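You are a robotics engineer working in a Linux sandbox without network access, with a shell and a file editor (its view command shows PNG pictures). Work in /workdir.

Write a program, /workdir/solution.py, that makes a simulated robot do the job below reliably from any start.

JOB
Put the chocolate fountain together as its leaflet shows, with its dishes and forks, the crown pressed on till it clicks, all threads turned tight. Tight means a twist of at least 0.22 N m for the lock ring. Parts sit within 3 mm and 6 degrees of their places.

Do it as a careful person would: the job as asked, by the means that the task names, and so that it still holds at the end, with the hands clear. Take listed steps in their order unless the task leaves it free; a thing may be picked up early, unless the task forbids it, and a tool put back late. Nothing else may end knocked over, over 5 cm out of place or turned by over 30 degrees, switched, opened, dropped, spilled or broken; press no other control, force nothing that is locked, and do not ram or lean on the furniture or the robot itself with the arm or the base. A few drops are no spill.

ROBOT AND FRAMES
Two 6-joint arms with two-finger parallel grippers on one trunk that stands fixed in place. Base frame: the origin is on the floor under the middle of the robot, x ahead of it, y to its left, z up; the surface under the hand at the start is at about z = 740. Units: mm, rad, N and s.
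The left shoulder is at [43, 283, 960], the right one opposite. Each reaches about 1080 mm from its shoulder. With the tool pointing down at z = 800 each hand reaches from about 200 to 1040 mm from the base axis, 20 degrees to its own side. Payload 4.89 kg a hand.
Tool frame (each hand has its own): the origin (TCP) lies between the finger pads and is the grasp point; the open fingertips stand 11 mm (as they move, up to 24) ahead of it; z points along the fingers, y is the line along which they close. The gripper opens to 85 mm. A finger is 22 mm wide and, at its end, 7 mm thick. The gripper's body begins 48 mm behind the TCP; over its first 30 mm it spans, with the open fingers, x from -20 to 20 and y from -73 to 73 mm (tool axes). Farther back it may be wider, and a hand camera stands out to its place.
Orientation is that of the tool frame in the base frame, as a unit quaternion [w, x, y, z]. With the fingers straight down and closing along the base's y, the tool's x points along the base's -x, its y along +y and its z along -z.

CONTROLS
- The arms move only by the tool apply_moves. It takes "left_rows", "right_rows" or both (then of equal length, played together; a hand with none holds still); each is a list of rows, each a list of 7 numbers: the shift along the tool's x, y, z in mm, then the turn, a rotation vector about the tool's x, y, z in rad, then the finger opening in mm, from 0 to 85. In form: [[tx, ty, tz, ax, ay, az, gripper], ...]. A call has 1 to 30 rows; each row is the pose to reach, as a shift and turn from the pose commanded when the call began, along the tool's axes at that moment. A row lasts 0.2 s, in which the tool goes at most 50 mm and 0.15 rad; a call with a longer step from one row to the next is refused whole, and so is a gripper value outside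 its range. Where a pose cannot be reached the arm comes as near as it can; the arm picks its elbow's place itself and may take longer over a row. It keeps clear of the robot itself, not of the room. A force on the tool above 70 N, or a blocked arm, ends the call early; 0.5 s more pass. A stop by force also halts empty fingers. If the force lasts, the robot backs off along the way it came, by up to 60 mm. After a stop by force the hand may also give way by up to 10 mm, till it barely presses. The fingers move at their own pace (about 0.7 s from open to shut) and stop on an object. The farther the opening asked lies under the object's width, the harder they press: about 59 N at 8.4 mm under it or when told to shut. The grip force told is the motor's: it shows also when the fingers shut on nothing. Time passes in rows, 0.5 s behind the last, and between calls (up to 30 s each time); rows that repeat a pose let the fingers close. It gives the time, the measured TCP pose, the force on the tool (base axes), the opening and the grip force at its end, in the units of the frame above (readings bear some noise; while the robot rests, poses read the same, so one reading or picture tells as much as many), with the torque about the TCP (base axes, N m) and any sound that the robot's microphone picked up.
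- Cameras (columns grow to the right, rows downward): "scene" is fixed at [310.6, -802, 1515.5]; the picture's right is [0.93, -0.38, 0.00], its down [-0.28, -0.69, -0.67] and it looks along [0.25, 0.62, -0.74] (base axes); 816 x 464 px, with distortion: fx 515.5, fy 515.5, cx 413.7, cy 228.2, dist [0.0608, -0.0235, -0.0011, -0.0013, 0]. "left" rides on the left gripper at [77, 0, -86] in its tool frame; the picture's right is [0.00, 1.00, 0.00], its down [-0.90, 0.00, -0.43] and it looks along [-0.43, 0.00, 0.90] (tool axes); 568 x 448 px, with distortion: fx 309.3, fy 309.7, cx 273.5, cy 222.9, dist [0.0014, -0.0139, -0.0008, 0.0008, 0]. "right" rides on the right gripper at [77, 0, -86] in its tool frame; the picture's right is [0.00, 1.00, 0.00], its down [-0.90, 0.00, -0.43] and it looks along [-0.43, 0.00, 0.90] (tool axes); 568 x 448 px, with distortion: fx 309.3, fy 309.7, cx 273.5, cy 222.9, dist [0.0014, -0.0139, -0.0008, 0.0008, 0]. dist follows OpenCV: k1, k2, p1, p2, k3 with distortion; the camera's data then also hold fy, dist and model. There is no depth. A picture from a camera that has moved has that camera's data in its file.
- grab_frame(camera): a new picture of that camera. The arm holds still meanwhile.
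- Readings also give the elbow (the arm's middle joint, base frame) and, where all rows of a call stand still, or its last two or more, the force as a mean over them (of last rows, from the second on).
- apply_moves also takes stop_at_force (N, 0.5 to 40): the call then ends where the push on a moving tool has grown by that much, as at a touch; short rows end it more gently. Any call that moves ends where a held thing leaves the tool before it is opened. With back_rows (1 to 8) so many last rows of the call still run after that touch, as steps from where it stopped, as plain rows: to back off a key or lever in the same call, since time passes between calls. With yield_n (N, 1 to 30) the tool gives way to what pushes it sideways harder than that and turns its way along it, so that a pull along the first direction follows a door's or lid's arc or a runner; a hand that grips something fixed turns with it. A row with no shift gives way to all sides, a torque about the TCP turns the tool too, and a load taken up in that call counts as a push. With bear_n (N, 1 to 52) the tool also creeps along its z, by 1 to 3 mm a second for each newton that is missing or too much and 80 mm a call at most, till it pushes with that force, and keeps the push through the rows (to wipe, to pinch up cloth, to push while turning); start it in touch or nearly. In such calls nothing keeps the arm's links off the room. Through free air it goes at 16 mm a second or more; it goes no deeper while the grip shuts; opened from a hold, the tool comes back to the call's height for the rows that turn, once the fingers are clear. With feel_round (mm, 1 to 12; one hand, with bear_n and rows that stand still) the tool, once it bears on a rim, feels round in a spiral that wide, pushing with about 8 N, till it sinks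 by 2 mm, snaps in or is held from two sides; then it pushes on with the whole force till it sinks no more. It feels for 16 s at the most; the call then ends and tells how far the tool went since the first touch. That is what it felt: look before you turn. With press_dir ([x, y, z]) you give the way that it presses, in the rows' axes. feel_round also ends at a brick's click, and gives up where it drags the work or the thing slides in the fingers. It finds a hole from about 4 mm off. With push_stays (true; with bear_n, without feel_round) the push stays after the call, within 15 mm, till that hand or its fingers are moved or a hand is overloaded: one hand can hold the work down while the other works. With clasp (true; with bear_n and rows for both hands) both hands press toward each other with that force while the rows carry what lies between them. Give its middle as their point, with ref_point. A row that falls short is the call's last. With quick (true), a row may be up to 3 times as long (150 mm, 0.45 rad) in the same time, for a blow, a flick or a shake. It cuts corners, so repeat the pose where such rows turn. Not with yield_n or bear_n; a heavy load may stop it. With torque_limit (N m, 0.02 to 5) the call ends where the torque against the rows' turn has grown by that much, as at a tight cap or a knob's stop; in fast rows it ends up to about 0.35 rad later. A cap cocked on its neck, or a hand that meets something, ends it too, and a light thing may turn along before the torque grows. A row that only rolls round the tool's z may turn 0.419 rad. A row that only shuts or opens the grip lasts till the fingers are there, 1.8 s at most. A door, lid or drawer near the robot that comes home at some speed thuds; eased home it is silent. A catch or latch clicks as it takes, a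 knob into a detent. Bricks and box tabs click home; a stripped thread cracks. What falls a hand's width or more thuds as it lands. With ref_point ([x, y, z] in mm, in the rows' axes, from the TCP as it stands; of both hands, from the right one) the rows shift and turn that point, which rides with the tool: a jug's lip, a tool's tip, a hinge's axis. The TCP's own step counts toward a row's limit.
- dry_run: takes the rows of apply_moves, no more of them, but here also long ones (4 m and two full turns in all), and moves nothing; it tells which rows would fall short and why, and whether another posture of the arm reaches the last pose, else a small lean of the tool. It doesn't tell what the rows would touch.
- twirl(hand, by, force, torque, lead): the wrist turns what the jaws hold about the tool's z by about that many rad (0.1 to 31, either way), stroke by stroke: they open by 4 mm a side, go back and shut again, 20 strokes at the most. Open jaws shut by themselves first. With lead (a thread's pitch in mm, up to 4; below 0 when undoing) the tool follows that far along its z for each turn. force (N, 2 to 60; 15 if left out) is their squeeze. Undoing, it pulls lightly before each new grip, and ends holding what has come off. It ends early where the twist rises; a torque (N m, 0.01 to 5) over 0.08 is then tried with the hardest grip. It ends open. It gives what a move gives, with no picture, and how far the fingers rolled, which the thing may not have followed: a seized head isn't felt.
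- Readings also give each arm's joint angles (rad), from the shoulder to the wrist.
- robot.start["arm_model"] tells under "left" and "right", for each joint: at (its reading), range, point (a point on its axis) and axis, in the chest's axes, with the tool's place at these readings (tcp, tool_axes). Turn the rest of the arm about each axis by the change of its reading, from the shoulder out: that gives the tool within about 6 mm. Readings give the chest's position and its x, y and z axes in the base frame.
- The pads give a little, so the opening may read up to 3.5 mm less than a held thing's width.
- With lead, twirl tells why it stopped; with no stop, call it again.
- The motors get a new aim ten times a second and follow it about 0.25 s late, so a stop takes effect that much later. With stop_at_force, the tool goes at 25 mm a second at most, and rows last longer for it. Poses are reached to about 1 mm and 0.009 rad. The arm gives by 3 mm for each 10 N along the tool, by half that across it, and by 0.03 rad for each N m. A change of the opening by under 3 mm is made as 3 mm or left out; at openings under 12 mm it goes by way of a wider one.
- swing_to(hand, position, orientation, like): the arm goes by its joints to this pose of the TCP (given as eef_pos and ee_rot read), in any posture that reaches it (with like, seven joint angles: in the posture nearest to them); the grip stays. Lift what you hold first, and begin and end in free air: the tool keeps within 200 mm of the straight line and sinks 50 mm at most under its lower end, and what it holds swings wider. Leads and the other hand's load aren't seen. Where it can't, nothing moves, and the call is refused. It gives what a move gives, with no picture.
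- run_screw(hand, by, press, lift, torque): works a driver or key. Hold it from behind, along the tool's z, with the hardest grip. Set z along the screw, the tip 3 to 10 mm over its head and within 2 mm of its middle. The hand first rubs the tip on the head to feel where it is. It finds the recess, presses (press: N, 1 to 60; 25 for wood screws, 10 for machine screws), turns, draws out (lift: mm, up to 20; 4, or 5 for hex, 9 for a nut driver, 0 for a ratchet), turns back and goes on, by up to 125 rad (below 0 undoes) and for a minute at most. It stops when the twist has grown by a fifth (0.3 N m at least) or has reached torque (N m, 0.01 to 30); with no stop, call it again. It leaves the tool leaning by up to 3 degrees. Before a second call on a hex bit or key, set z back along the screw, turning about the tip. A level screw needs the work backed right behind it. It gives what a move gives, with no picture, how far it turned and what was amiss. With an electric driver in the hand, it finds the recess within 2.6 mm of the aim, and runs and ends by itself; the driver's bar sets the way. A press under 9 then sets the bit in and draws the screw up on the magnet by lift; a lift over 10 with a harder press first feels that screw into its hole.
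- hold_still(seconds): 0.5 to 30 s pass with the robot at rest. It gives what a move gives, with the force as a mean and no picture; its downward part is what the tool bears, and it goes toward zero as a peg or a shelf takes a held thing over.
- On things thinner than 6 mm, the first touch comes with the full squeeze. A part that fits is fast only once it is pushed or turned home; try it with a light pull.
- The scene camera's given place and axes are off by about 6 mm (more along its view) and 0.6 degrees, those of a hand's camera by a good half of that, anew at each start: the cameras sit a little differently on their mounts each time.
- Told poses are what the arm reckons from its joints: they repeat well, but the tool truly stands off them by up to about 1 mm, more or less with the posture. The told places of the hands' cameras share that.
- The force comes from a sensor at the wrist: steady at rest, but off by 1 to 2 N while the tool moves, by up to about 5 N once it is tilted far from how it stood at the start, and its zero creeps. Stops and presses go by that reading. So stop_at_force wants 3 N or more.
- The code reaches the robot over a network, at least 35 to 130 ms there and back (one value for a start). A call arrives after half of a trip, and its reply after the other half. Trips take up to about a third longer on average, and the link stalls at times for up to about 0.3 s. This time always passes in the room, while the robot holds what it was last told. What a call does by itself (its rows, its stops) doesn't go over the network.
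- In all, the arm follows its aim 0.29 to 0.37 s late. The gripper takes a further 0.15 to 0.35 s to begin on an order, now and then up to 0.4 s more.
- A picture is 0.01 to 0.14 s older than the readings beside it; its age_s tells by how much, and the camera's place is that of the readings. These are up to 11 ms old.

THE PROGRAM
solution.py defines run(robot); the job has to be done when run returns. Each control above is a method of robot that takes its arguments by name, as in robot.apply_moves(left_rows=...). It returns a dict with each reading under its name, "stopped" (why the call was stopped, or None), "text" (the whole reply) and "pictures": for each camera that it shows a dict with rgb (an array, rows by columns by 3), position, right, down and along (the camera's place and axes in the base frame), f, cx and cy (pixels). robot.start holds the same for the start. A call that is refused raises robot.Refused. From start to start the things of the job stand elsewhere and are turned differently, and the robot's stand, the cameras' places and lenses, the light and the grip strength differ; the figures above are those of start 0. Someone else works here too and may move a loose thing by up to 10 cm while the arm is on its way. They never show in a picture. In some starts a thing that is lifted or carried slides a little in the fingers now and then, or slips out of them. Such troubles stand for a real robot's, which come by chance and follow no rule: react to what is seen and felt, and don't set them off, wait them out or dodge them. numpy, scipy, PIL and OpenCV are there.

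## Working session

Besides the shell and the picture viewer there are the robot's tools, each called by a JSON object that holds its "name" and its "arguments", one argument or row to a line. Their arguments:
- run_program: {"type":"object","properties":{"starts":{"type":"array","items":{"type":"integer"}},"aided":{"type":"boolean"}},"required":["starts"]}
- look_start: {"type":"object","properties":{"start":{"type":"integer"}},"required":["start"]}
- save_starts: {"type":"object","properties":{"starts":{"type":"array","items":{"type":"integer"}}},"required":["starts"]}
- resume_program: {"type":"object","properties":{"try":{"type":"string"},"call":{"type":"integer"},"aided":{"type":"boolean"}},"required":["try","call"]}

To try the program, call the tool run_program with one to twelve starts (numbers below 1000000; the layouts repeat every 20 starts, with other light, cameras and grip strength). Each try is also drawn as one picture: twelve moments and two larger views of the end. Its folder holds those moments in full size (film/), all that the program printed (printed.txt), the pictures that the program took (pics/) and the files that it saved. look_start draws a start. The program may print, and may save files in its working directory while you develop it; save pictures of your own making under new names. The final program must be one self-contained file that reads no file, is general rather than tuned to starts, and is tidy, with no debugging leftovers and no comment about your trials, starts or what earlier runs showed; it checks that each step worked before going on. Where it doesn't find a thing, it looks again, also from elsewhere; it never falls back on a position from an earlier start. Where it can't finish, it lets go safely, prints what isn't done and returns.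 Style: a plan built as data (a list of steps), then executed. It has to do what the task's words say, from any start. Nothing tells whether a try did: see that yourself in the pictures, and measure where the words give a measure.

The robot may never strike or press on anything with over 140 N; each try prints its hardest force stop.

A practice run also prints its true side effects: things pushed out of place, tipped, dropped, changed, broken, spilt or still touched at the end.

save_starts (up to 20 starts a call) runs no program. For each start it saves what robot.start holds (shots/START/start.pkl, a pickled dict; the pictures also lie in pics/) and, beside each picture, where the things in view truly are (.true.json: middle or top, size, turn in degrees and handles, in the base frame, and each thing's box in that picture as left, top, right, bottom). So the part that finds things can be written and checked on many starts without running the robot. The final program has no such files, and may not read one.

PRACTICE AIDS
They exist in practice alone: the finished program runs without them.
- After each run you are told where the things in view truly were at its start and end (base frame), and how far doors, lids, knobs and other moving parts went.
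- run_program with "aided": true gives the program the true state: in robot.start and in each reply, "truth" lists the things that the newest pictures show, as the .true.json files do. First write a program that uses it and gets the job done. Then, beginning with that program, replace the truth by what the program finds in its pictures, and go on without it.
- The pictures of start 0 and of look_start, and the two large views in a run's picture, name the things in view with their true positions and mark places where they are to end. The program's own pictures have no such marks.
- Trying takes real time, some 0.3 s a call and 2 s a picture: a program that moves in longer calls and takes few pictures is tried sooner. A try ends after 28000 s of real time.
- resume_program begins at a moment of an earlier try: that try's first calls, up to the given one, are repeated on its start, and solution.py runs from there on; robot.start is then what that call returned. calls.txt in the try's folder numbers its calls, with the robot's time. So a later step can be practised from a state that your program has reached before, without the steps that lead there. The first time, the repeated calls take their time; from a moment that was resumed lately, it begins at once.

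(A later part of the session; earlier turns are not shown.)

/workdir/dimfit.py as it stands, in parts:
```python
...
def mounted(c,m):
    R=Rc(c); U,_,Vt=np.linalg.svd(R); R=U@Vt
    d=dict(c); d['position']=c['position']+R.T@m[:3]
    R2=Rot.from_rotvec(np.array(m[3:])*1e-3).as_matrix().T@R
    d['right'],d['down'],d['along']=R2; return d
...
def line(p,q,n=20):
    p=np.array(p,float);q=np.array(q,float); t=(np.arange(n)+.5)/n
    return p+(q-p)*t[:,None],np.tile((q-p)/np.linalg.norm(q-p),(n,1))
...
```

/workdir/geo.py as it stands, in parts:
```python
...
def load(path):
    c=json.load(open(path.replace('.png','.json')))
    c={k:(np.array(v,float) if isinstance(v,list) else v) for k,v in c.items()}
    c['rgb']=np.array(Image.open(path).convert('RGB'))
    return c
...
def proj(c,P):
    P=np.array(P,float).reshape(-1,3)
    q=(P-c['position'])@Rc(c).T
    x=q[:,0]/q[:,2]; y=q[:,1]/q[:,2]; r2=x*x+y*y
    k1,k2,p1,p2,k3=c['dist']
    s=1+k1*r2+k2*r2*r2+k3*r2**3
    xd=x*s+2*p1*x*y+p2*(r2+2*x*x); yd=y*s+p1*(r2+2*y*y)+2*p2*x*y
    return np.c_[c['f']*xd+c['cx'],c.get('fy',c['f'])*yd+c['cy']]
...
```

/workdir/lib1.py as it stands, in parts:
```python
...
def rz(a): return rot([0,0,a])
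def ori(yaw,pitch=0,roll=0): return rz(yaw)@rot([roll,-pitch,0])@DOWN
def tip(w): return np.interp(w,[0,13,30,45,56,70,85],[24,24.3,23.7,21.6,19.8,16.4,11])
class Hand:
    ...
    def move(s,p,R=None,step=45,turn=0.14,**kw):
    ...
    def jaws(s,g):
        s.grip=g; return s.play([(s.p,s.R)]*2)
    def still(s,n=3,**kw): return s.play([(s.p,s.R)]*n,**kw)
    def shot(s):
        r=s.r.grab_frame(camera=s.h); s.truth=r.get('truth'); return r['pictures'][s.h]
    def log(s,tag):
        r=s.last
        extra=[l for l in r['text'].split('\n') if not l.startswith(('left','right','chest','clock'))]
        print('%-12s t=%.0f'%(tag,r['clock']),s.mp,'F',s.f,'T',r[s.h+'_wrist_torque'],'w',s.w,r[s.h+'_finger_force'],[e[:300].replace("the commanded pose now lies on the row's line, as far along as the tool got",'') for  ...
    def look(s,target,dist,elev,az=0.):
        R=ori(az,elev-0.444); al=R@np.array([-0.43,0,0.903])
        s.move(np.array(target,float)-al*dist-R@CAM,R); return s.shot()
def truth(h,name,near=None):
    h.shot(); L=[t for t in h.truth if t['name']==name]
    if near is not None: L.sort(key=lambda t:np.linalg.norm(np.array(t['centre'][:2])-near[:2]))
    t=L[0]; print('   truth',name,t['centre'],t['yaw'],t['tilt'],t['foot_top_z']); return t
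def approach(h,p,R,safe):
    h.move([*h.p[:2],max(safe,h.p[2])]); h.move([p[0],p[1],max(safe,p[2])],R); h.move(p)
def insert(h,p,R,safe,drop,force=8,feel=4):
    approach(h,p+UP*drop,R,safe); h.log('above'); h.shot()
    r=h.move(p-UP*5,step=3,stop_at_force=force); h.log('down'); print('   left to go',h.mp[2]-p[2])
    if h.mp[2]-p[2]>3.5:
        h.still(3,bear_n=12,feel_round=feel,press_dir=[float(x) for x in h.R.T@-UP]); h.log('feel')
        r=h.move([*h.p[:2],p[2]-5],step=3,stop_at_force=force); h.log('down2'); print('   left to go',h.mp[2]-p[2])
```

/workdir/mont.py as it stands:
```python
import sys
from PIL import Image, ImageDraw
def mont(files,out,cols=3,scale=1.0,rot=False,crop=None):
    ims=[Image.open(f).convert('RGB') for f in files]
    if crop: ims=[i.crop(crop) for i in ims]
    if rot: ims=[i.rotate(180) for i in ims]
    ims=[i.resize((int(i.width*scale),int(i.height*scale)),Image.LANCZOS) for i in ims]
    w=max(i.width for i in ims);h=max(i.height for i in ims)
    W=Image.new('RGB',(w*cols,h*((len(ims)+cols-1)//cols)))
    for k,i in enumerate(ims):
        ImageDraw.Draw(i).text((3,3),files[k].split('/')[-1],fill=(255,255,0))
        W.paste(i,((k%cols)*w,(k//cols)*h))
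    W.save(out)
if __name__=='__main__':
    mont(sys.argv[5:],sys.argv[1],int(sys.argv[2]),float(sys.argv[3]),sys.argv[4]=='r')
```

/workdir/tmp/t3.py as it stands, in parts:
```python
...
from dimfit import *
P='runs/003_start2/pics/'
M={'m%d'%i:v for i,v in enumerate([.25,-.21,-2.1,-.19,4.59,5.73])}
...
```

View /workdir/tmp/m.png

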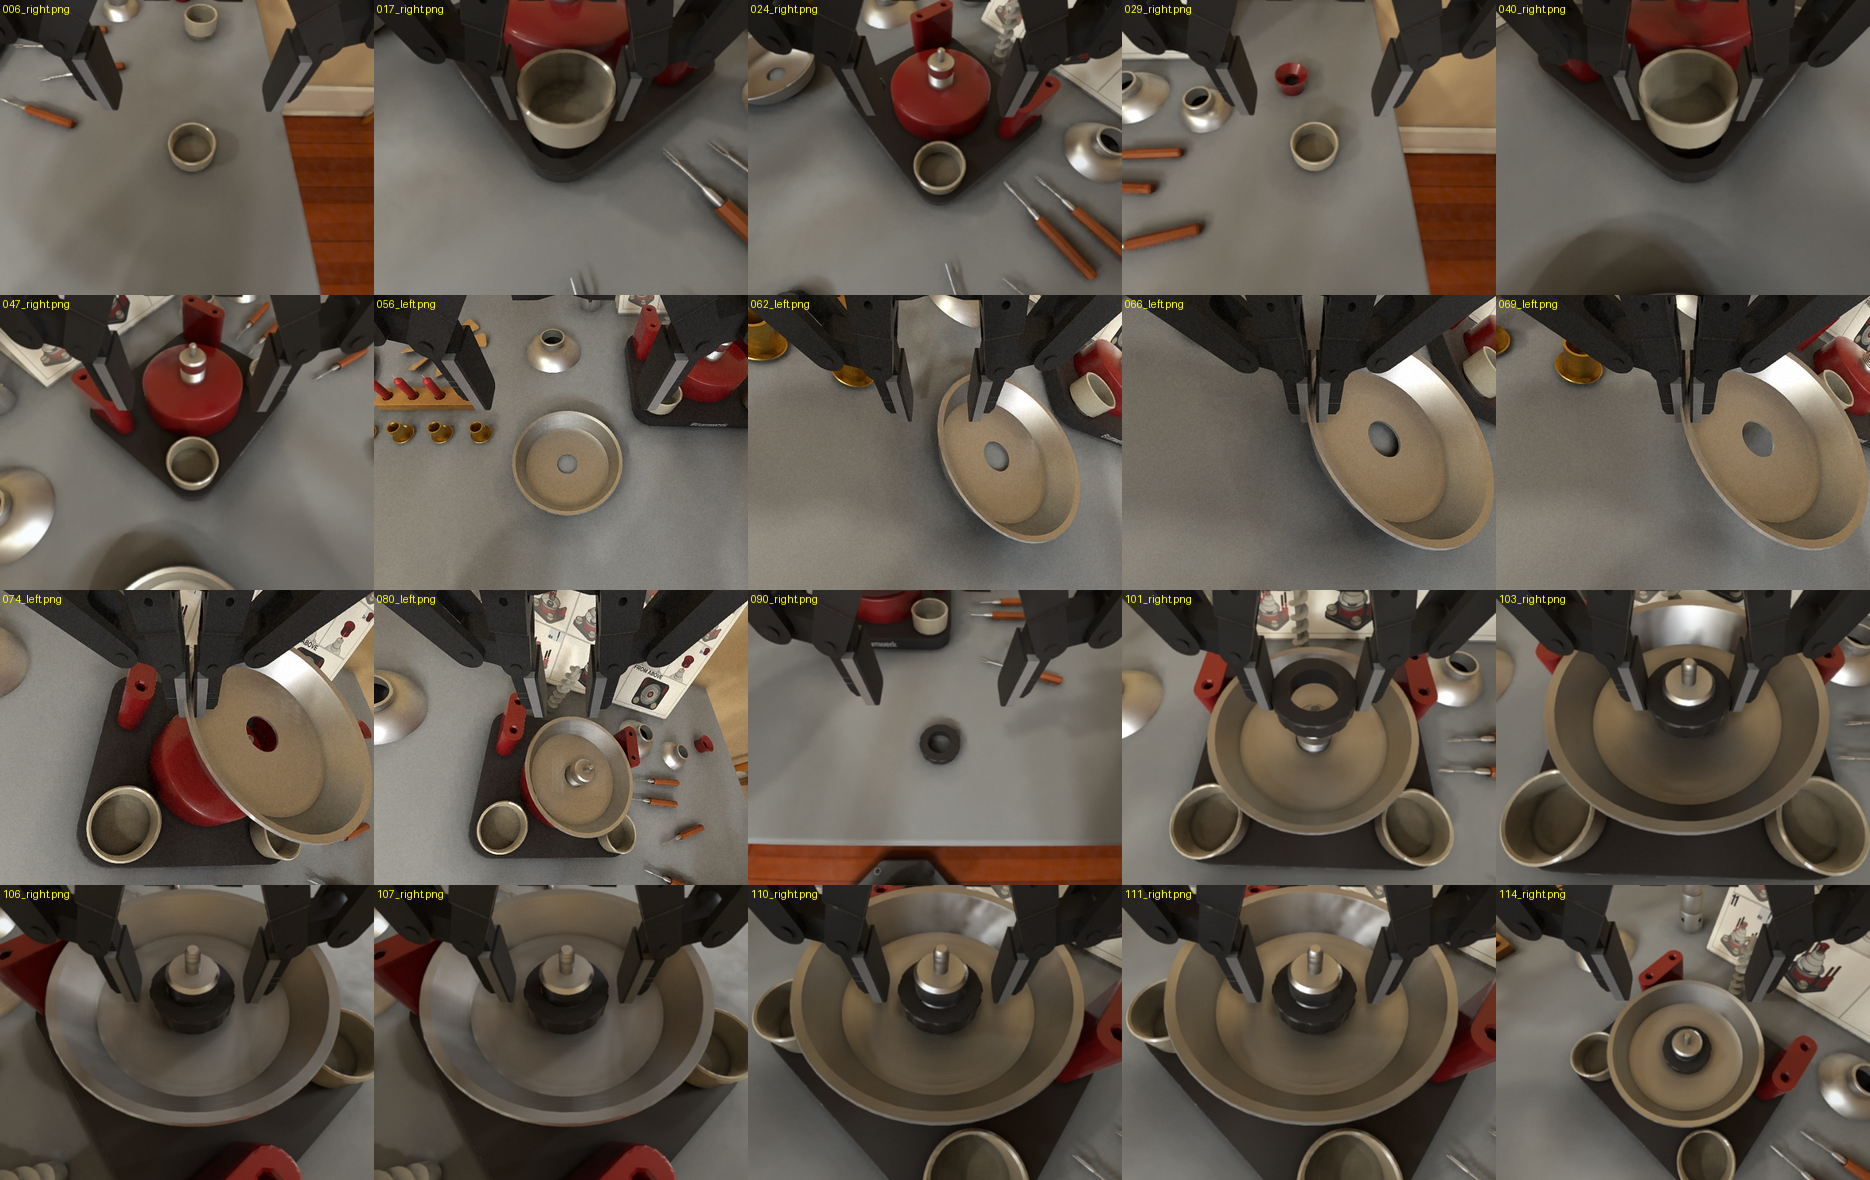

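```bash
cd /workdir; cat lib1.py > solution.py; cat >> solution.py <<'EOF'
def run(robot):
    L=Hand(robot,'left'); H=Hand(robot,'right')
    B=np.array([692,-38,Z])
    def locate(h,name,c,z=900,R=None,safe=1000):
        R=ori(0) if R is None else R
        approach(h,np.array([c[0]-60,c[1],z]),R,safe); t=truth(h,name,np.array(c)); return np.array([*t['centre'][:2],Z])
    def put(h,name,c,hz,wopen,wshut,R,seat,drop,safe,force=8,crown=False):
        c=locate(h,name,c,960)
        h.jaws(wopen); approach(h,c+UP*hz,R,safe); h.shot(); h.jaws(wshut); h.log(name+' grip')
        h.move(h.p+UP*40); h.still(); h.log('lifted'); truth(h,name)
        insert(h,B+UP*(seat+hz),R,safe,drop,force); truth(h,name)
        if crown:
            for f in (15,25,35,45):
                h.still(5,bear_n=f); h.log('press %d'%f); truth(h,name)
        h.jaws(wopen); h.move(h.p+UP*60); truth(h,name)
    put(L,'plastic auger',[839,-20],114-5,45,14,ori(0,0.1),94,25,1010)
    put(L,'steel tower',[925,140],132-5,50,20,ori(0,0.25),79,140,1095)
    put(L,'large tier',[771,222],24+tip(48),68,40,ori(0),90,130,1040)
    approach(L,np.array([450,500,1100]),ori(0),1100); L.jaws(85)
    put(H,'medium tier',[817,-230],22+tip(42),62,34,ori(0),125,95,1040)
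    put(H,'small tier',[794,-342],20+tip(36),56,28,ori(0),160,60,1040)
    put(H,'fountain crown',[841,-463],6+tip(48),68,36,ori(0),200,20,1040,crown=True)
    approach(H,np.array([450,-450,1100]),ori(0),1100); H.jaws(85)
    H.look(B+UP*130,260,1.2,0.8)
    approach(H,np.array([450,-450,1100]),ori(0),1100)
EOF
```

```text
(no output)
```

{"name": "resume_program", "arguments": {
  "try": "005_start0",
  "call": 97,
  "aided": true
}}

```text
start 0: the program ran to its end; ended at 460 s after 160 calls; force stops 0; side effects: none; picture: runs/006_start0/film.png
truly, at the start (base frame, mm): fountain base middle [692.0, -38.0, 794.0], turned -91.0 degrees; dip dish middle [480.0, -485.0, 757.0], turned 146.0 degrees; dip dish middle [726.0, -498.0, 757.0], turned -70.0 degrees; steel basin middle [527.0, 193.0, 756.0], turned 168.0 degrees; plastic auger middle [839.0, -20.0, 797.0], turned -87.0 degrees; steel tower middle [925.0, 140.0, 806.0], turned -6.0 degrees; large tier middle [771.0, 222.0, 757.0], turned -125.0 degrees; medium tier middle [817.0, -230.0, 756.0], turned -99.0 degrees; small tier middle [794.0, -342.0, 755.0], turned -80.0 degrees; dipping fork middle [543.0, -260.0, 746.0], turned 162.0 degrees; dipping fork middle [618.0, -311.0, 746.0], turned -165.0 degrees; dipping fork middle [679.0, -242.0, 746.0], turned 180.0 degrees; dipping fork middle [721.0, -263.0, 746.0], turned -176.0 degrees; lock ring middle [414.0, -137.0, 747.0], turned -124.0 degrees; fountain crown middle [841.0, -463.0, 752.0], turned 30.0 degrees; short red candle middle [646.0, 366.0, 771.0], turned -90.0 degrees
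truly, at the end (base frame, mm): fountain base middle [692.0, -38.0, 794.0], turned -92.0 degrees; dip dish middle [622.0, -119.0, 773.0], turned -165.0 degrees; dip dish middle [627.0, 47.0, 773.0], turned -123.0 degrees; steel basin middle [691.0, -37.0, 818.0], turned 166.0 degrees; plastic auger middle [692.0, -38.0, 891.0], turned -90.0 degrees; steel tower middle [692.0, -37.0, 885.0], turned -7.0 degrees; large tier middle [691.0, -38.0, 858.0], turned -136.0 degrees; medium tier middle [692.0, -37.0, 889.0], turned -103.0 degrees; small tier middle [692.0, -37.0, 918.0], turned -81.0 degrees; dipping fork middle [543.0, -260.0, 746.0], turned 162.0 degrees; dipping fork middle [618.0, -311.0, 746.0], turned -165.0 degrees; dipping fork middle [679.0, -242.0, 746.0], turned 180.0 degrees; dipping fork middle [721.0, -263.0, 746.0], turned -176.0 degrees; lock ring middle [692.0, -38.0, 812.0], turned 87.0 degrees; fountain crown middle [692.0, -37.0, 953.0], turned 29.0 degrees; candle cup middle [578.0, 525.0, 753.0], turned 0.0 degrees
-0.01, -0.12, 0.02] w 41.2 34.8 ['stopped in row 3 (right hand): the force on the tool changed by as much as was asked; ']
   left to go 5.980000000000018
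   truth medium tier [692.0, -37.0, 889.0] -103.0 0 [873.0, 905.0]
   truth medium tier [692.0, -37.0, 889.0] -103.0 0 [873.0, 905.0]
   truth small tier [794.0, -342.0, 755.0] -80.0 0 [740.0, 770.0]
small tier grip t=399 [ 794.1 -341.7  782.1] F [-0.3  0.2  0.3] T [-0.02, -0.05, 0.04] w 37.2 58.0 
lifted       t=401 [ 794.3 -341.9  822.3] F [ 0.   0.3 -0.1] T [-0.03, -0.01, 0.02] w 37.2 57.9 
   truth small tier [794.0, -342.0, 795.0] -80.0 0 [780.0, 810.0]
above        t=406 [ 692.4  -37.9 1003.1] F [-0.5 -0.4  0.5] T [0.07, -0.07, 0.02] w 37.2 57.3 
down         t=411 [692.7 -37.9 944.8] F [ 0.2 -0.3  0.2] T [0.04, 0.04, 0.04] w 37.2 57.5 ['stopped in row 22 (right hand): the force on the tool changed by as much as was asked; ']
   left to go 1.9399999999999409
   truth small tier [692.0, -38.0, 918.0] -80.0 0 [903.0, 933.0]
   truth small tier [692.0, -37.0, 918.0] -81.0 0 [903.0, 933.0]
   truth fountain crown [841.0, -463.0, 752.0] 30.0 0 [740.0, 765.0]
fountain crown grip t=426 [ 842.1 -462.6  767.9] F [-0.4  0.2  1. ] T [-0.03, -0.1, 0.03] w 47.6 57.1 
lifted       t=428 [ 842.2 -463.   807.9] F [-0.5 -0.5  0.1] T [0.09, -0.07, 0.01] w 47.6 56.4 
   truth fountain crown [841.0, -463.0, 792.0] 30.0 0 [780.0, 805.0]
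above        t=434 [692.9 -37.3 987.1] F [-0.6 -0.2  0. ] T [0.05, -0.1, 0.03] w 47.6 57.1 
down         t=436 [692.9 -37.3 970.1] F [-0.9  0.3  1.8] T [-0.08, -0.06, 0.04] w 47.6 57.1 ['stopped in row 9 (right hand): the force on the tool changed by as much as was asked; ']
   left to go 2.990909090909099
   truth fountain crown [691.0, -37.0, 955.0] 30.0 0 [942.0, 967.0]
press 15     t=438 [693.4 -37.1 969.9] F [-1.7 -0.1 16.1] T [-0.16, 0.02, 0.04] w 47.6 56.7 
   truth fountain crown [692.0, -37.0, 954.0] 30.0 0 [942.0, 967.0]
press 25     t=440 [693.8 -37.2 969.9] F [-3.2 -0.8 24.4] T [-0.19, 0.08, 0.04] w 47.6 56.8 
   truth fountain crown [692.0, -37.0, 954.0] 30.0 0 [942.0, 967.0]
press 35     t=441 [693.4 -36.9 967. ] F [-2.  -1.3 29.8] T [0.11, -0.03, 0.04] w 47.6 57.1 ['heard: snap']
   truth fountain crown [692.0, -37.0, 953.0] 29.0 1 [940.0, 966.0]
press 45     t=443 [694.  -37.4 951.5] F [-1.  -0.3 28.1] T [-0.21, 0.01, 0.03] w 50.0 54.4 
   truth fountain crown [692.0, -37.0, 953.0] 29.0 0 [941.0, 966.0]
   truth fountain crown [692.0, -37.0, 953.0] 29.0 0 [941.0, 966.0]
```

```bash
cd /workdir; head -46 runs/006_start0/printed.txt | cut -c1-300;  F=($(ls runs/006_start0/pics/*.png | grep -v /000_)); echo ${#F[@]}; python3 mont.py tmp/m.png 6 0.55 r ${F[@]:0:18} ${F[@]: -12}
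```

```text
   truth plastic auger [839.0, -20.0, 797.0] -87.0 0 [740.0, 854.0]
plastic auger grip t=238 [838.8 -20.3 849.7] F [-0.2 -0.5  0.3] T [0.07, 0.0, 0.01] w 21.6 35.2 
lifted       t=240 [838.9 -20.6 889.7] F [-0.4 -0.2 -0.4] T [0.02, -0.04, -0.02] w 21.6 34.8 
   truth plastic auger [839.0, -20.0, 837.0] -87.0 1 [780.0, 894.0]
above        t=244 [691.3 -38.  968.4] F [-0.4 -0.5  0.3] T [0.05, -0.03, 0.01] w 21.6 35.2 
down         t=247 [692.  -38.1 943.6] F [ 0.  -0.6  1.2] T [0.04, -0.06, 0.02] w 21.6 34.8 ['stopped in row 11 (left hand): the force on the tool changed by as much as was asked; ']
   left to go 0.6000000000000227
   truth plastic auger [692.0, -38.0, 891.0] -88.0 1 [834.0, 948.0]
   truth plastic auger [691.0, -37.0, 891.0] -88.0 0 [834.0, 948.0]
   truth steel tower [925.0, 140.0, 806.0] -6.0 0 [740.0, 872.0]
steel tower grip t=261 [925.4 140.2 867.2] F [-0.5 -0.7  0.3] T [0.07, -0.06, 0.02] w 29.6 51.5 
lifted       t=263 [925.4 140.7 907.4] F [-0.6 -0.8 -1.4] T [0.09, -0.09, 0.02] w 29.6 51.7 
   truth steel tower [925.0, 141.0, 846.0] -6.0 0 [780.0, 912.0]
above        t=268 [ 692.6  -38.3 1085.7] F [-0.5 -0.8 -0.5] T [0.1, -0.05, 0.03] w 29.6 51.8 
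down         t=279 [692.7 -38.3 946. ] F [-0.4 -0.5  1.4] T [0.05, -0.04, 0.02] w 29.6 51.2 ['stopped in row 19 (left hand): the force on the tool changed by as much as was asked; ']
   left to go 0.0
   truth steel tower [692.0, -38.0, 885.0] -6.0 0 [819.0, 951.0]
   truth steel tower [692.0, -38.0, 885.0] -6.0 0 [819.0, 951.0]
   truth large tier [771.0, 222.0, 757.0] -125.0 0 [740.0, 774.0]
large tier grip t=295 [770.3 222.6 785.1] F [-0.9  0.2  0.7] T [-0.04, -0.11, 0.01] w 47.2 35.5 
lifted       t=297 [770.9 222.2 824.9] F [-0.5 -0.2 -0.5] T [0.03, -0.04, -0.02] w 47.2 35.7 
   truth large tier [772.0, 222.0, 797.0] -125.0 0 [780.0, 814.0]
above        t=302 [ 691.7  -38.3 1005.8] F [-0.4  0.3  0.4] T [-0.06, -0.02, 0.0] w 47.2 35.3 
down         t=310 [692.3 -38.2 902.7] F [-0.5  0.3  1.9] T [-0.02, 0.01, 0.0] w 47.2 35.7 ['stopped in row 8 (left hand): the force on the tool changed by as much as was asked; ']
   left to go 27.590909090909122
feel         t=328 [688.6 -38.4 903.3] F [1.7 1.  9.4] T [-0.03, -0.07, -0.01] w 46.0 33.6 ['the left tool went since the first touch: [-3.7, 0.0, 0.7]']
down2        t=329 [688.4 -37.9 903.3] F [ 0.5 -0.2  2.8] T [0.03, -0.03, 0.0] w 46.0 34.1 ['stopped in row 3 (left hand): the force on the tool changed by as much as was asked; ']
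   left to go 28.19090909090903
   truth large tier [690.0, -38.0, 875.0] -135.0 1 [857.0, 893.0]
   truth large tier [691.0, -38.0, 858.0] -136.0 0 [841.0, 875.0]
   truth medium tier [817.0, -230.0, 756.0] -99.0 0 [740.0, 772.0]
medium tier grip t=352 [ 817.2 -229.4  783.9] F [-0.3  0.5  0.1] T [-0.06, -0.06, 0.03] w 42.0 46.2 
lifted       t=354 [ 817.3 -229.7  824.2] F [-0.4  0.5 -0.2] T [-0.05, -0.07, 0.01] w 42.0 46.3 
   truth medium tier [818.0, -230.0, 796.0] -99.0 0 [780.0, 812.0]
above        t=358 [ 691.6  -38.4 1004.4] F [-0.3 -0.2 -0.1] T [0.05, -0.04, 0.02] w 42.0 46.4 
down         t=366 [692.  -38.5 917. ] F [-0.8  0.4  1.3] T [-0.07, -0.07, 0.02] w 42.0 46.2 ['stopped in row 3 (right hand): the force on the tool changed by as much as was asked; ']
   left to go 7.980000000000018
feel         t=383 [691.  -38.2 915.7] F [-4.9 -2.6  8.8] T [-0.19, 0.1, -0.04] w 41.2 35.0 ['the right tool went since the first touch: [-0.9, 0.3, -1.3]']
down2        t=385 [691.5 -37.3 915. ] F [-1.  -0.1  1.1] T [-0.01, -0.12, 0.02] w 41.2 34.8 ['stopped in row 3 (right hand): the force on the tool changed by as much as was asked; ']
   left to go 5.980000000000018
   truth medium tier [692.0, -37.0, 889.0] -103.0 0 [873.0, 905.0]
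   truth medium tier [692.0, -37.0, 889.0] -103.0 0 [873.0, 905.0]
   truth small tier [794.0, -342.0, 755.0] -80.0 0 [740.0, 770.0]
small tier grip t=399 [ 794.1 -341.7  782.1] F [-0.3  0.2  0.3] T [-0.02, -0.05, 0.04] w 37.2 58.0 
lifted       t=401 [ 794.3 -341.9  822.3] F [ 0.   0.3 -0.1] T [-0.03, -0.01, 0.02] w 37.2 57.9 
   truth small tier [794.0, -342.0, 795.0] -80.0 0 [780.0, 810.0]
41
```

View /workdir/tmp/m.png

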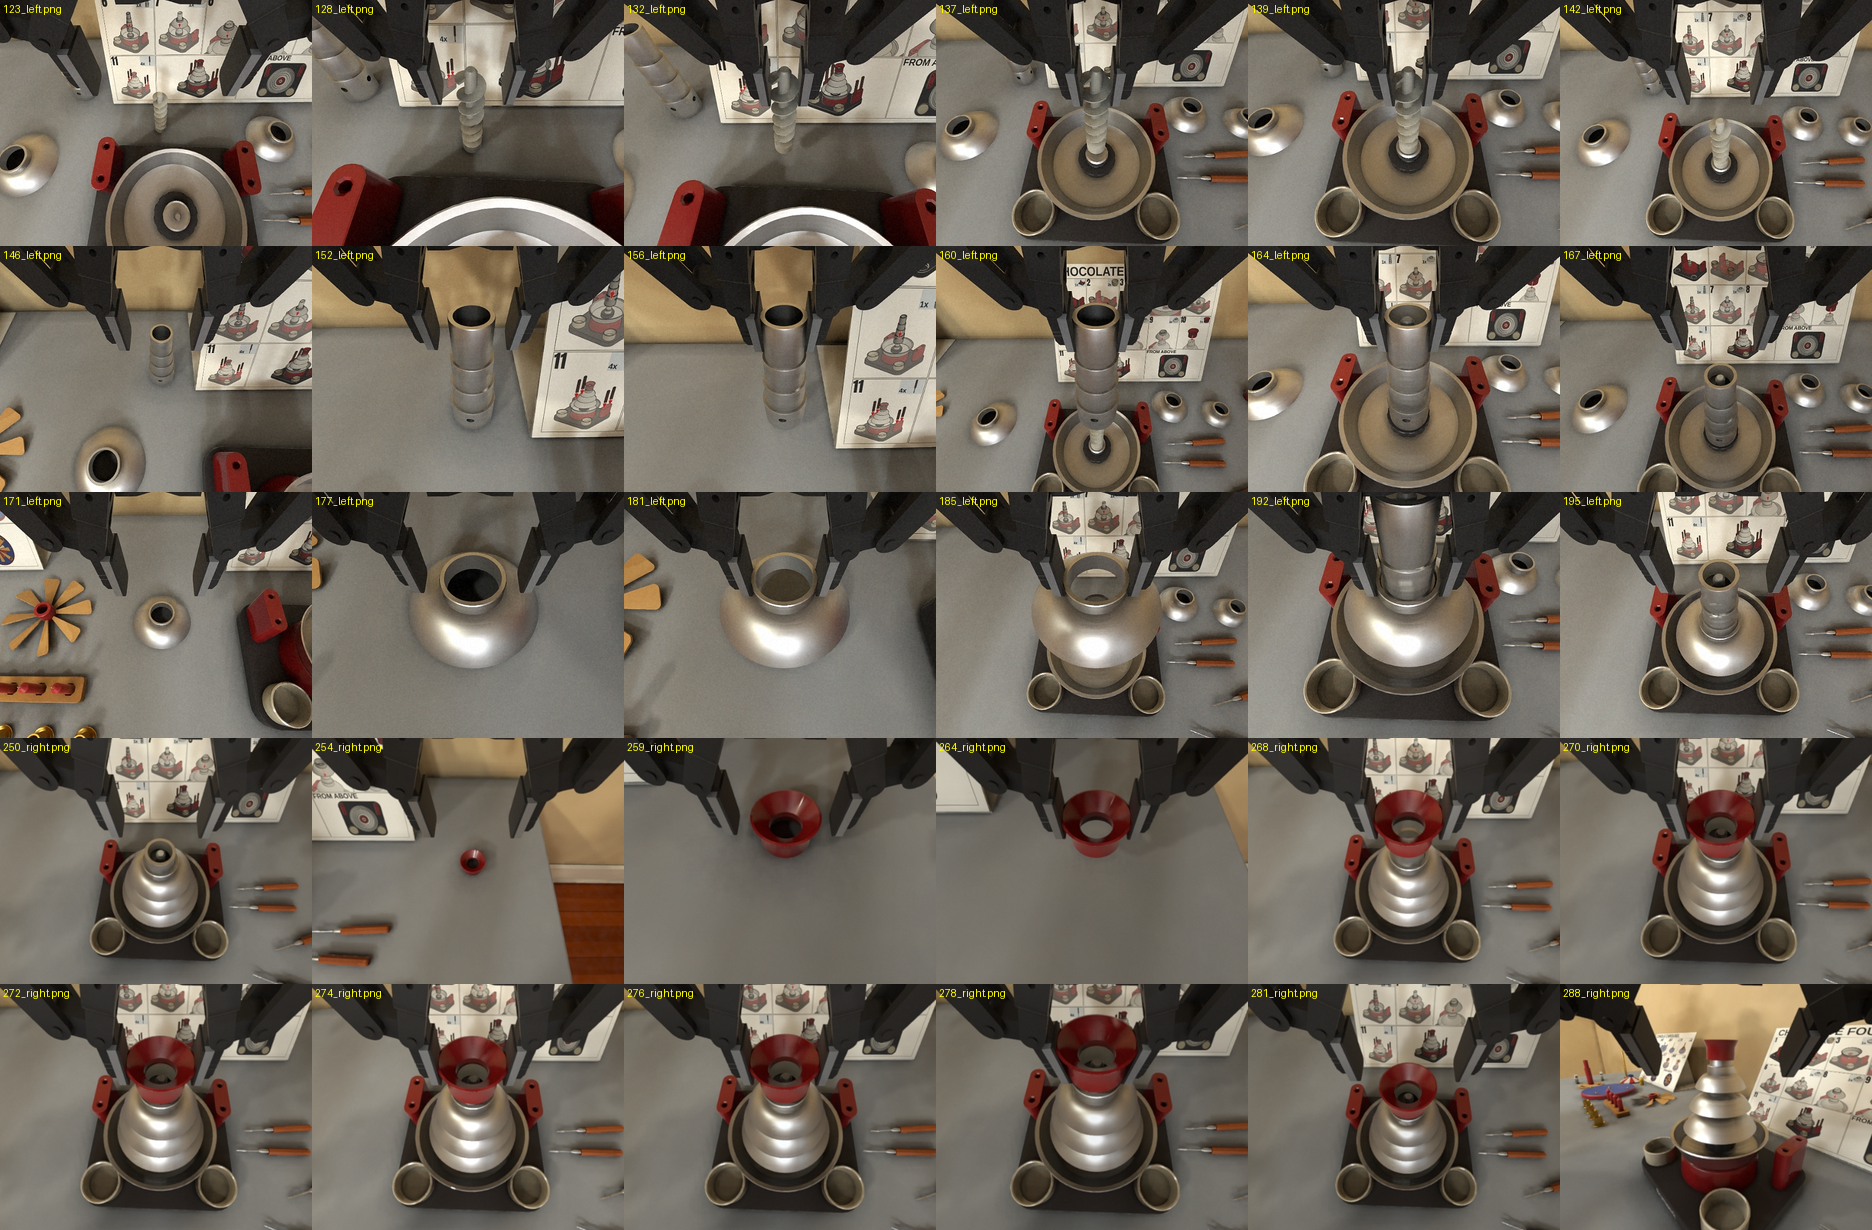

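```bash
cd /workdir; cat > tmp/t4.py <<'EOF'
import sys; sys.path.insert(0,'/workdir')
from dimfit import *
P='runs/003_start2/pics/'
c=mounted(load(P+'064_right.png'),np.array([.25,-.21,-0.1,-.19,4.59,5.73]))
out=[]
for cx,cy,yaw in ((571,-343,-178),(494,-280,170)):
    a=np.radians(yaw-90); d=np.array([np.cos(a),np.sin(a),0]); n=np.array([-d[1],d[0],0])
    s,t=np.meshgrid(np.arange(-75,75,.1),np.arange(-12,12,.1))
    uv=proj(c,np.array([cx,cy,746.2])+s.reshape(-1,1)*d+t.reshape(-1,1)*n).reshape(*s.shape,2).astype(np.float32)
    im=cv2.remap(c['rgb'],uv[...,0],uv[...,1],cv2.INTER_CUBIC)
    for k in range(-70,71,10): cv2.line(im,(750+k*10,0),(750+k*10,30),(0,255,0)); cv2.putText(im,str(k),(752+k*10,20),0,.5,(0,255,0))
    for k in range(-10,11,5): cv2.line(im,(0,120+k*10),(20,120+k*10),(0,255,0))
    out.append(im)
Image.fromarray(np.vstack(out)).save('tmp/m.png')
EOF
python3 tmp/t4.py
cat lib1.py > solution.py; cat >> solution.py <<'EOF'
def run(robot):
    L=Hand(robot,'left'); H=Hand(robot,'right')
    B=np.array([692,-38,Z]); RB=rz(np.radians(-91.6))
    for c,hole,yaw in (([543,-260],(94,80),0.6),([618,-311],(94,38),0.6),([679,-242],(-94,80),-0.6),([721,-263],(-94,38),-0.6)):
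        approach(H,np.array([c[0]-60,c[1],920]),ori(0),1060); t=truth(H,'dipping fork',np.array(c))
        a=np.radians(t['yaw']-90); d=np.array([np.cos(a),np.sin(a),0]); c=np.array([*t['centre'][:2],746.2])
        tipp=c+d*65
        R=ori(a-np.pi if a>0 else a+np.pi,-0.785)
        corner=c-d*38; corner[2]=Z+1.0
        p=corner-R@np.array([-11,0,24.3])
        H.jaws(30); approach(H,p+UP*30,R,900); H.shot(); H.move(p,step=5,stop_at_force=8); H.log('at fork'); H.jaws(4); H.log('fork grip'); H.shot()
        o=H.mR.T@(tipp-H.mp); print('   tip in tool',o)
        H.move(H.p+UP*150); truth(H,'dipping fork',c)
        H.move(H.p,ori(0)); R=ori(yaw,0.785); H.move([*H.p[:2],1100],R); truth(H,'dipping fork',H.p)
        w=B+RB@np.array([*hole,84.])
        approach(H,w+UP*8-R@o,R,1100); H.log('above');truth(H,'dipping fork',w); print('   want',w)
        H.move(w-UP*70-R@o,step=3,stop_at_force=5); H.log('down'); print('   tip at',H.mp+H.mR@o-w)
        if (H.mp+H.mR@o-w)[2]>-20:
            H.still(3,bear_n=6,feel_round=3,press_dir=[float(x) for x in H.R.T@-UP]); H.log('feel'); print('   tip at',H.mp+H.mR@o-w)
            H.move(H.p-UP*60,step=3,stop_at_force=5); H.log('down'); print('   tip at',H.mp+H.mR@o-w)
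        truth(H,'dipping fork',w)
        H.jaws(28); H.move(H.p-R[:,2]*45); truth(H,'dipping fork',w)
    approach(H,np.array([450,-450,1100]),ori(0),1100); H.jaws(85)
    H.look(B+UP*130,260,1.2,0.8)
    approach(H,np.array([450,-450,1100]),ori(0),1100)
EOF
tail -1 runs/006_start0/calls.txt
```

```text
257 459.6 s apply_moves
```

View /workdir/tmp/m.png

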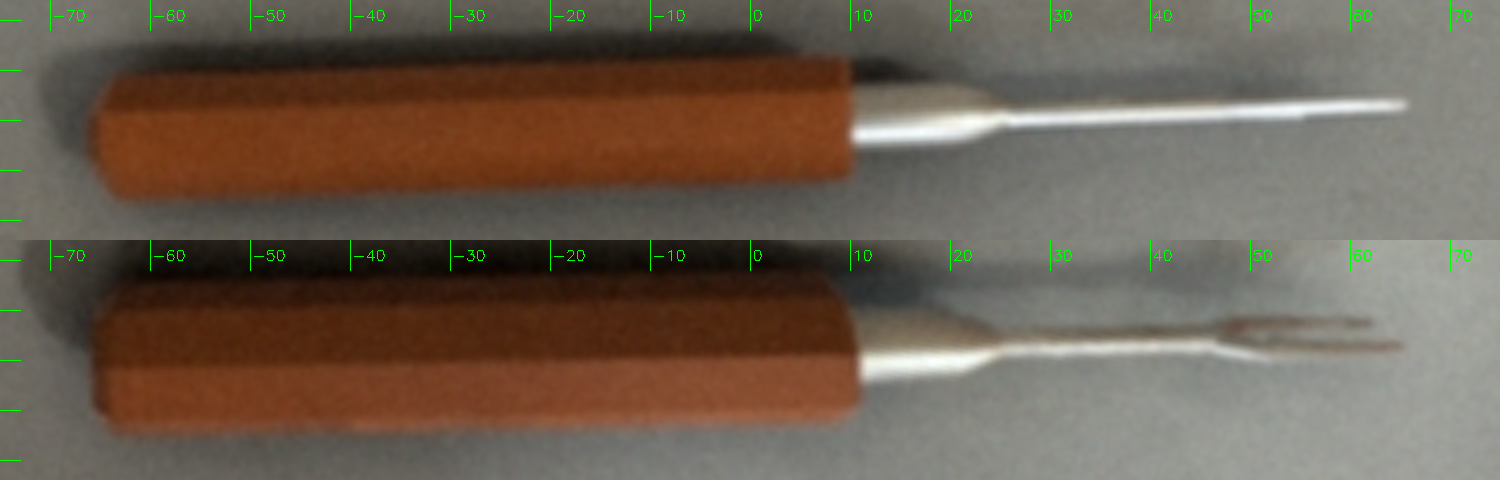

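{"name": "resume_program", "arguments": {
  "try": "006_start0",
  "call": 257,
  "aided": true
}}

```text
start 0: the program ran to its end; ended at 621 s after 113 calls; force stops 0; side effects: none; picture: runs/007_start0/film.png
truly, at the start (base frame, mm): fountain base middle [692.0, -38.0, 794.0], turned -91.0 degrees; dip dish middle [480.0, -485.0, 757.0], turned 146.0 degrees; dip dish middle [726.0, -498.0, 757.0], turned -70.0 degrees; steel basin middle [527.0, 193.0, 756.0], turned 168.0 degrees; plastic auger middle [839.0, -20.0, 797.0], turned -87.0 degrees; steel tower middle [925.0, 140.0, 806.0], turned -6.0 degrees; large tier middle [771.0, 222.0, 757.0], turned -125.0 degrees; medium tier middle [817.0, -230.0, 756.0], turned -99.0 degrees; small tier middle [794.0, -342.0, 755.0], turned -80.0 degrees; dipping fork middle [543.0, -260.0, 746.0], turned 162.0 degrees; dipping fork middle [618.0, -311.0, 746.0], turned -165.0 degrees; dipping fork middle [679.0, -242.0, 746.0], turned 180.0 degrees; dipping fork middle [721.0, -263.0, 746.0], turned -176.0 degrees; lock ring middle [414.0, -137.0, 747.0], turned -124.0 degrees; fountain crown middle [841.0, -463.0, 752.0], turned 30.0 degrees; short red candle middle [646.0, 366.0, 771.0], turned -90.0 degrees
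truly, at the end (base frame, mm): fountain base middle [692.0, -38.0, 794.0], turned -92.0 degrees; dip dish middle [622.0, -119.0, 773.0], turned -165.0 degrees; dip dish middle [627.0, 47.0, 773.0], turned -123.0 degrees; steel basin middle [691.0, -37.0, 818.0], turned 166.0 degrees; steel tower middle [692.0, -37.0, 885.0], turned -7.0 degrees; large tier middle [691.0, -38.0, 858.0], turned -136.0 degrees; medium tier middle [692.0, -37.0, 889.0], turned -103.0 degrees; small tier middle [692.0, -37.0, 918.0], turned -81.0 degrees; dipping fork middle [769.0, -134.0, 834.0], turned 34.0 degrees; dipping fork middle [727.0, -133.0, 834.0], turned 34.0 degrees; dipping fork middle [775.0, 54.0, 834.0], turned -34.0 degrees; lock ring middle [692.0, -38.0, 812.0], turned 87.0 degrees; fountain crown middle [692.0, -37.0, 953.0], turned 29.0 degrees; candle cup middle [578.0, 525.0, 753.0], turned 0.0 degrees; candle cup middle [578.0, 461.0, 753.0], turned 0.0 degrees; short red candle middle [646.0, 504.0, 771.0], turned -90.0 degrees
119.0]
above        t=525 [ 711.4 -144.2  945. ] F [-1.6  0.1 -3. ] T [0.16, -0.42, 0.02] w 12.4 48.6 
   truth dipping fork [728.0, -132.0, 898.0] 34.0 0 [832.0, 964.0]
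   want [ 727.36 -133.02  824.  ]
down         t=531 [ 711.2 -144.2  881.3] F [-0.7  0.6 -1.8] T [0.1, -0.32, 0.04] w 12.4 49.0 ['stopped in row 25 (right hand): the force on the tool changed by as much as was asked; ']
   tip at [  0.27   0.02 -55.16]
   truth dipping fork [727.0, -133.0, 834.0] 34.0 1 [768.0, 900.0]
   truth dipping fork [727.0, -133.0, 834.0] 34.0 0 [768.0, 900.0]
   truth dipping fork [679.0, -242.0, 746.0] 180.0 90 [740.0, 753.0]
at fork      t=547 [ 678.9 -289.4  765.3] F [-1.9 -1.4 -4.1] T [0.54, -0.23, -0.19] w 28.4 0.2 
fork grip    t=549 [ 678.9 -289.5  765.4] F [-1.8 -1.3 -4.2] T [0.54, -0.22, -0.17] w 12.4 49.6 
   tip in tool [65.55  0.41 93.42]
   truth dipping fork [679.0, -242.0, 897.0] -77.0 90 [891.0, 904.0]
   truth dipping fork [695.0, -300.0, 1054.0] -34.0 0 [988.0, 1120.0]
above        t=561 [758.1  64.7 943.5] F [-0.2  2.2  1.6] T [-0.1, 0.1, -0.05] w 12.4 49.8 
   truth dipping fork [775.0, 54.0, 897.0] -34.0 1 [831.0, 963.0]
   want [774.59  53.73 824.  ]
down         t=566 [758.1  65.  880.6] F [-0.4  1.9  2.3] T [-0.07, 0.06, 0.03] w 12.4 50.2 ['stopped in row 24 (right hand): the force on the tool changed by as much as was asked; ']
   tip at [  0.6    0.5  -55.72]
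   truth dipping fork [775.0, 54.0, 834.0] -34.0 0 [768.0, 900.0]
   truth dipping fork [775.0, 54.0, 834.0] -34.0 0 [768.0, 900.0]
   truth dipping fork [721.0, -263.0, 746.0] -176.0 90 [740.0, 753.0]
at fork      t=584 [ 723.9 -310.1  766.6] F [-1.5 -1.5 -4. ] T [0.54, -0.16, -0.14] w 31.2 0.1 
fork grip    t=586 [ 723.9 -310.2  766.6] F [-1.3 -1.3 -4. ] T [0.51, -0.14, -0.12] w 12.4 58.5 
   tip in tool [64.8   0.24 93.95]
   truth dipping fork [721.0, -263.0, 896.0] 174.0 90 [890.0, 902.0]
   truth dipping fork [741.0, -322.0, 1053.0] -35.0 0 [987.0, 1119.0]
above        t=598 [715.7  66.4 944.9] F [0.  1.9 1.3] T [-0.1, 0.1, -0.02] w 12.4 58.7 
   truth dipping fork [733.0, 55.0, 898.0] -34.0 0 [832.0, 964.0]
   want [732.61  54.9  824.  ]
down         t=604 [715.9  66.2 880.8] F [0.2 1.7 2.3] T [-0.03, 0.14, 0.02] w 12.4 58.5 ['stopped in row 25 (right hand): the force on the tool changed by as much as was asked; ']
   tip at [  0.36   0.14 -55.49]
   truth dipping fork [733.0, 55.0, 834.0] -34.0 0 [768.0, 900.0]
   truth dipping fork [733.0, 55.0, 834.0] -34.0 0 [768.0, 900.0]
```

```bash
cd /workdir; head -22 runs/007_start0/printed.txt | cut -c1-200;  F=($(ls runs/007_start0/pics/*.png | grep -v /000_)); echo ${#F[@]}; python3 mont.py tmp/m.png 4 0.8 r ${F[@]:0:8} ${F[@]: -4}
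```

```text
   truth dipping fork [543.0, -260.0, 746.0] 162.0 90 [740.0, 753.0]
at fork      t=475 [ 528.8 -304.7  765.9] F [-1.7 -0.3 -3.6] T [0.36, -0.29, -0.1] w 30.4 0.0 
fork grip    t=477 [ 528.7 -304.7  765.8] F [-1.4 -0.6 -3.7] T [0.41, -0.27, -0.07] w 12.4 48.8 
   tip in tool [65.42 -0.67 92.91]
   truth dipping fork [544.0, -260.0, 897.0] -74.0 90 [890.0, 903.0]
   truth dipping fork [545.0, -294.0, 1053.0] 34.0 0 [987.0, 1119.0]
above        t=490 [ 753.1 -144.5  943.2] F [-0.9  0.5 -2.9] T [0.12, -0.35, 0.04] w 12.4 48.8 
   truth dipping fork [770.0, -133.0, 896.0] 34.0 0 [830.0, 962.0]
   want [ 769.34 -134.2   824.  ]
down         t=496 [ 753.2 -144.8  881. ] F [-0.8  0.4 -3.2] T [0.15, -0.36, 0.03] w 12.4 49.2 ['stopped in row 24 (right hand): the force on the tool changed by as much as was asked; ']
   tip at [  0.89  -0.3  -54.88]
   truth dipping fork [769.0, -134.0, 834.0] 34.0 1 [768.0, 900.0]
   truth dipping fork [769.0, -134.0, 834.0] 34.0 0 [768.0, 900.0]
   truth dipping fork [618.0, -311.0, 746.0] -165.0 90 [740.0, 753.0]
at fork      t=511 [ 630.2 -356.9  765.9] F [-1.4 -1.9 -3.6] T [0.51, -0.08, -0.19] w 28.4 0.1 
fork grip    t=513 [ 630.2 -356.9  765.9] F [-1.6 -2.1 -3.4] T [0.54, -0.09, -0.21] w 12.4 49.0 
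   tip in tool [65.57  0.02 93.51]
   truth dipping fork [618.0, -311.0, 896.0] 40.0 90 [890.0, 903.0]
   truth dipping fork [647.0, -345.0, 1053.0] 34.0 0 [987.0, 1119.0]
above        t=525 [ 711.4 -144.2  945. ] F [-1.6  0.1 -3. ] T [0.16, -0.42, 0.02] w 12.4 48.6 
   truth dipping fork [728.0, -132.0, 898.0] 34.0 0 [832.0, 964.0]
   want [ 727.36 -133.02  824.  ]
33
```

View /workdir/tmp/m.png

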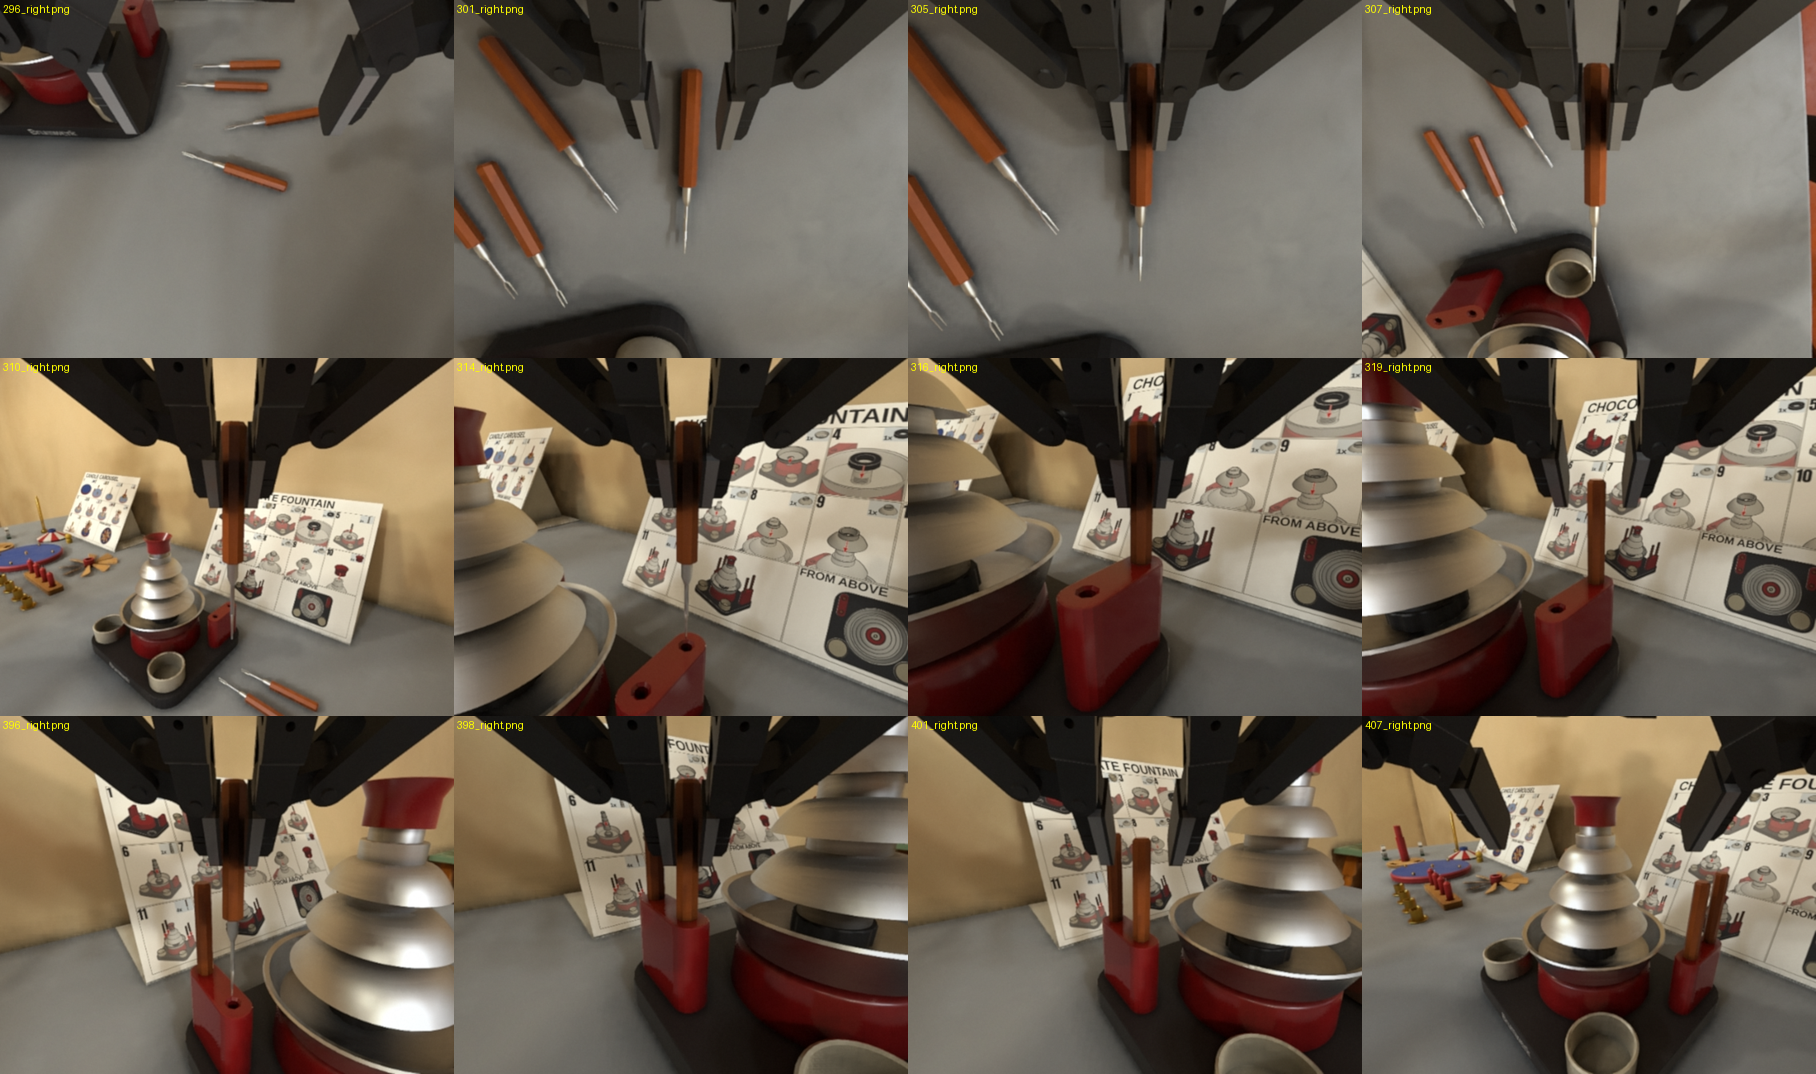

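```bash
cd /workdir; cat lib1.py > solution.py; cat >> solution.py <<'EOF'
def run(robot):
    L=Hand(robot,'left'); H=Hand(robot,'right')
    B=np.array([692,-38,Z])
    park={L:np.array([450,450,1080.]),H:np.array([450,-450,1080.])}
    L.move(park[L]); H.move(park[H])
    def snap(h,tag):
        h.still(1); h.shot(); print('SHOT',h.h,tag)
    for h in (H,L):
        for dx,z,yaw,pitch in ((0,950,0,0),(0,950,1,0),(0,950,2,0),(0,950,0,0.01),(0,950,-1,0),(0,950,-2,0),(-150,930,0,0.5),(0,1080,0,0)):
            h.move(B*[1,1,0]+[dx,0,z],ori(yaw,pitch)); snap(h,'cal')
        h.move(park[h],ori(0))
    def show(h,name,c,hz,wopen,wshut,height,dist=165,pitch=0):
        o=L if h is H else H; s=1 if h is H else -1
        approach(h,np.array([c[0]-60,c[1],960]),ori(0),1000); t=truth(h,name,np.array(c)); c=np.array([*t['centre'][:2],Z])
        for yaw in (0,1.6,-1.6):
            approach(h,c+[-10,0,hz+60],ori(yaw,pitch if yaw==0 else 0),c[2]+max(hz+60,170)); snap(h,name+' table')
            if pitch: break
        h.jaws(wopen); approach(h,c+UP*hz,ori(0,pitch),Z+max(hz+60,170)); h.jaws(wshut); snap(h,name+' held')
        P=np.array([500,-s*40,1000.])
        h.move([*h.p[:2],1000+hz]); h.move(P+UP*hz,ori(0)); h.move(h.p,ori(-s*1.5708,pitch)); snap(h,name+' up'); print(h.truth)
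        o.move([500,s*330,1080],ori(-s*1.5708,1.0))
        o.look(P+UP*height/2,dist,1.5708,-s*1.5708); o.still(1); snap(o,name+' side'); print([t for t in o.truth if t['name']==name],h.mp)
        o.move([500,s*330,1080],ori(-s*1.5708,1.0)); o.move(park[o],ori(0))
        h.move(h.p,ori(0,pitch)); approach(h,c+UP*(hz+10),ori(0,pitch),1000+hz); h.move(c+UP*(hz-2),step=3,stop_at_force=6); h.jaws(wopen); h.move(h.p+UP*100); h.jaws(85); h.move([*h.p[:2],1080]); h.move(park[h],ori(0))
    show(H,'dip dish',[480,-485],24+tip(56),75,48,35)
    show(H,'lock ring',[414,-137],5+tip(52),70,44,14)
    show(H,'fountain crown',[841,-463],17+tip(48),68,38,25)
    show(H,'medium tier',[817,-230],24+tip(42),62,34,32)
    show(H,'small tier',[794,-342],22+tip(36),56,28,30)
    show(L,'large tier',[771,222],26+tip(48),68,40,34,175)
    show(L,'plastic auger',[839,-20],114,45,14,114,175,0.1)
    show(L,'steel tower',[925,140],132,50,20,132,190,0.25)
EOF
```

```text
(no output)
```

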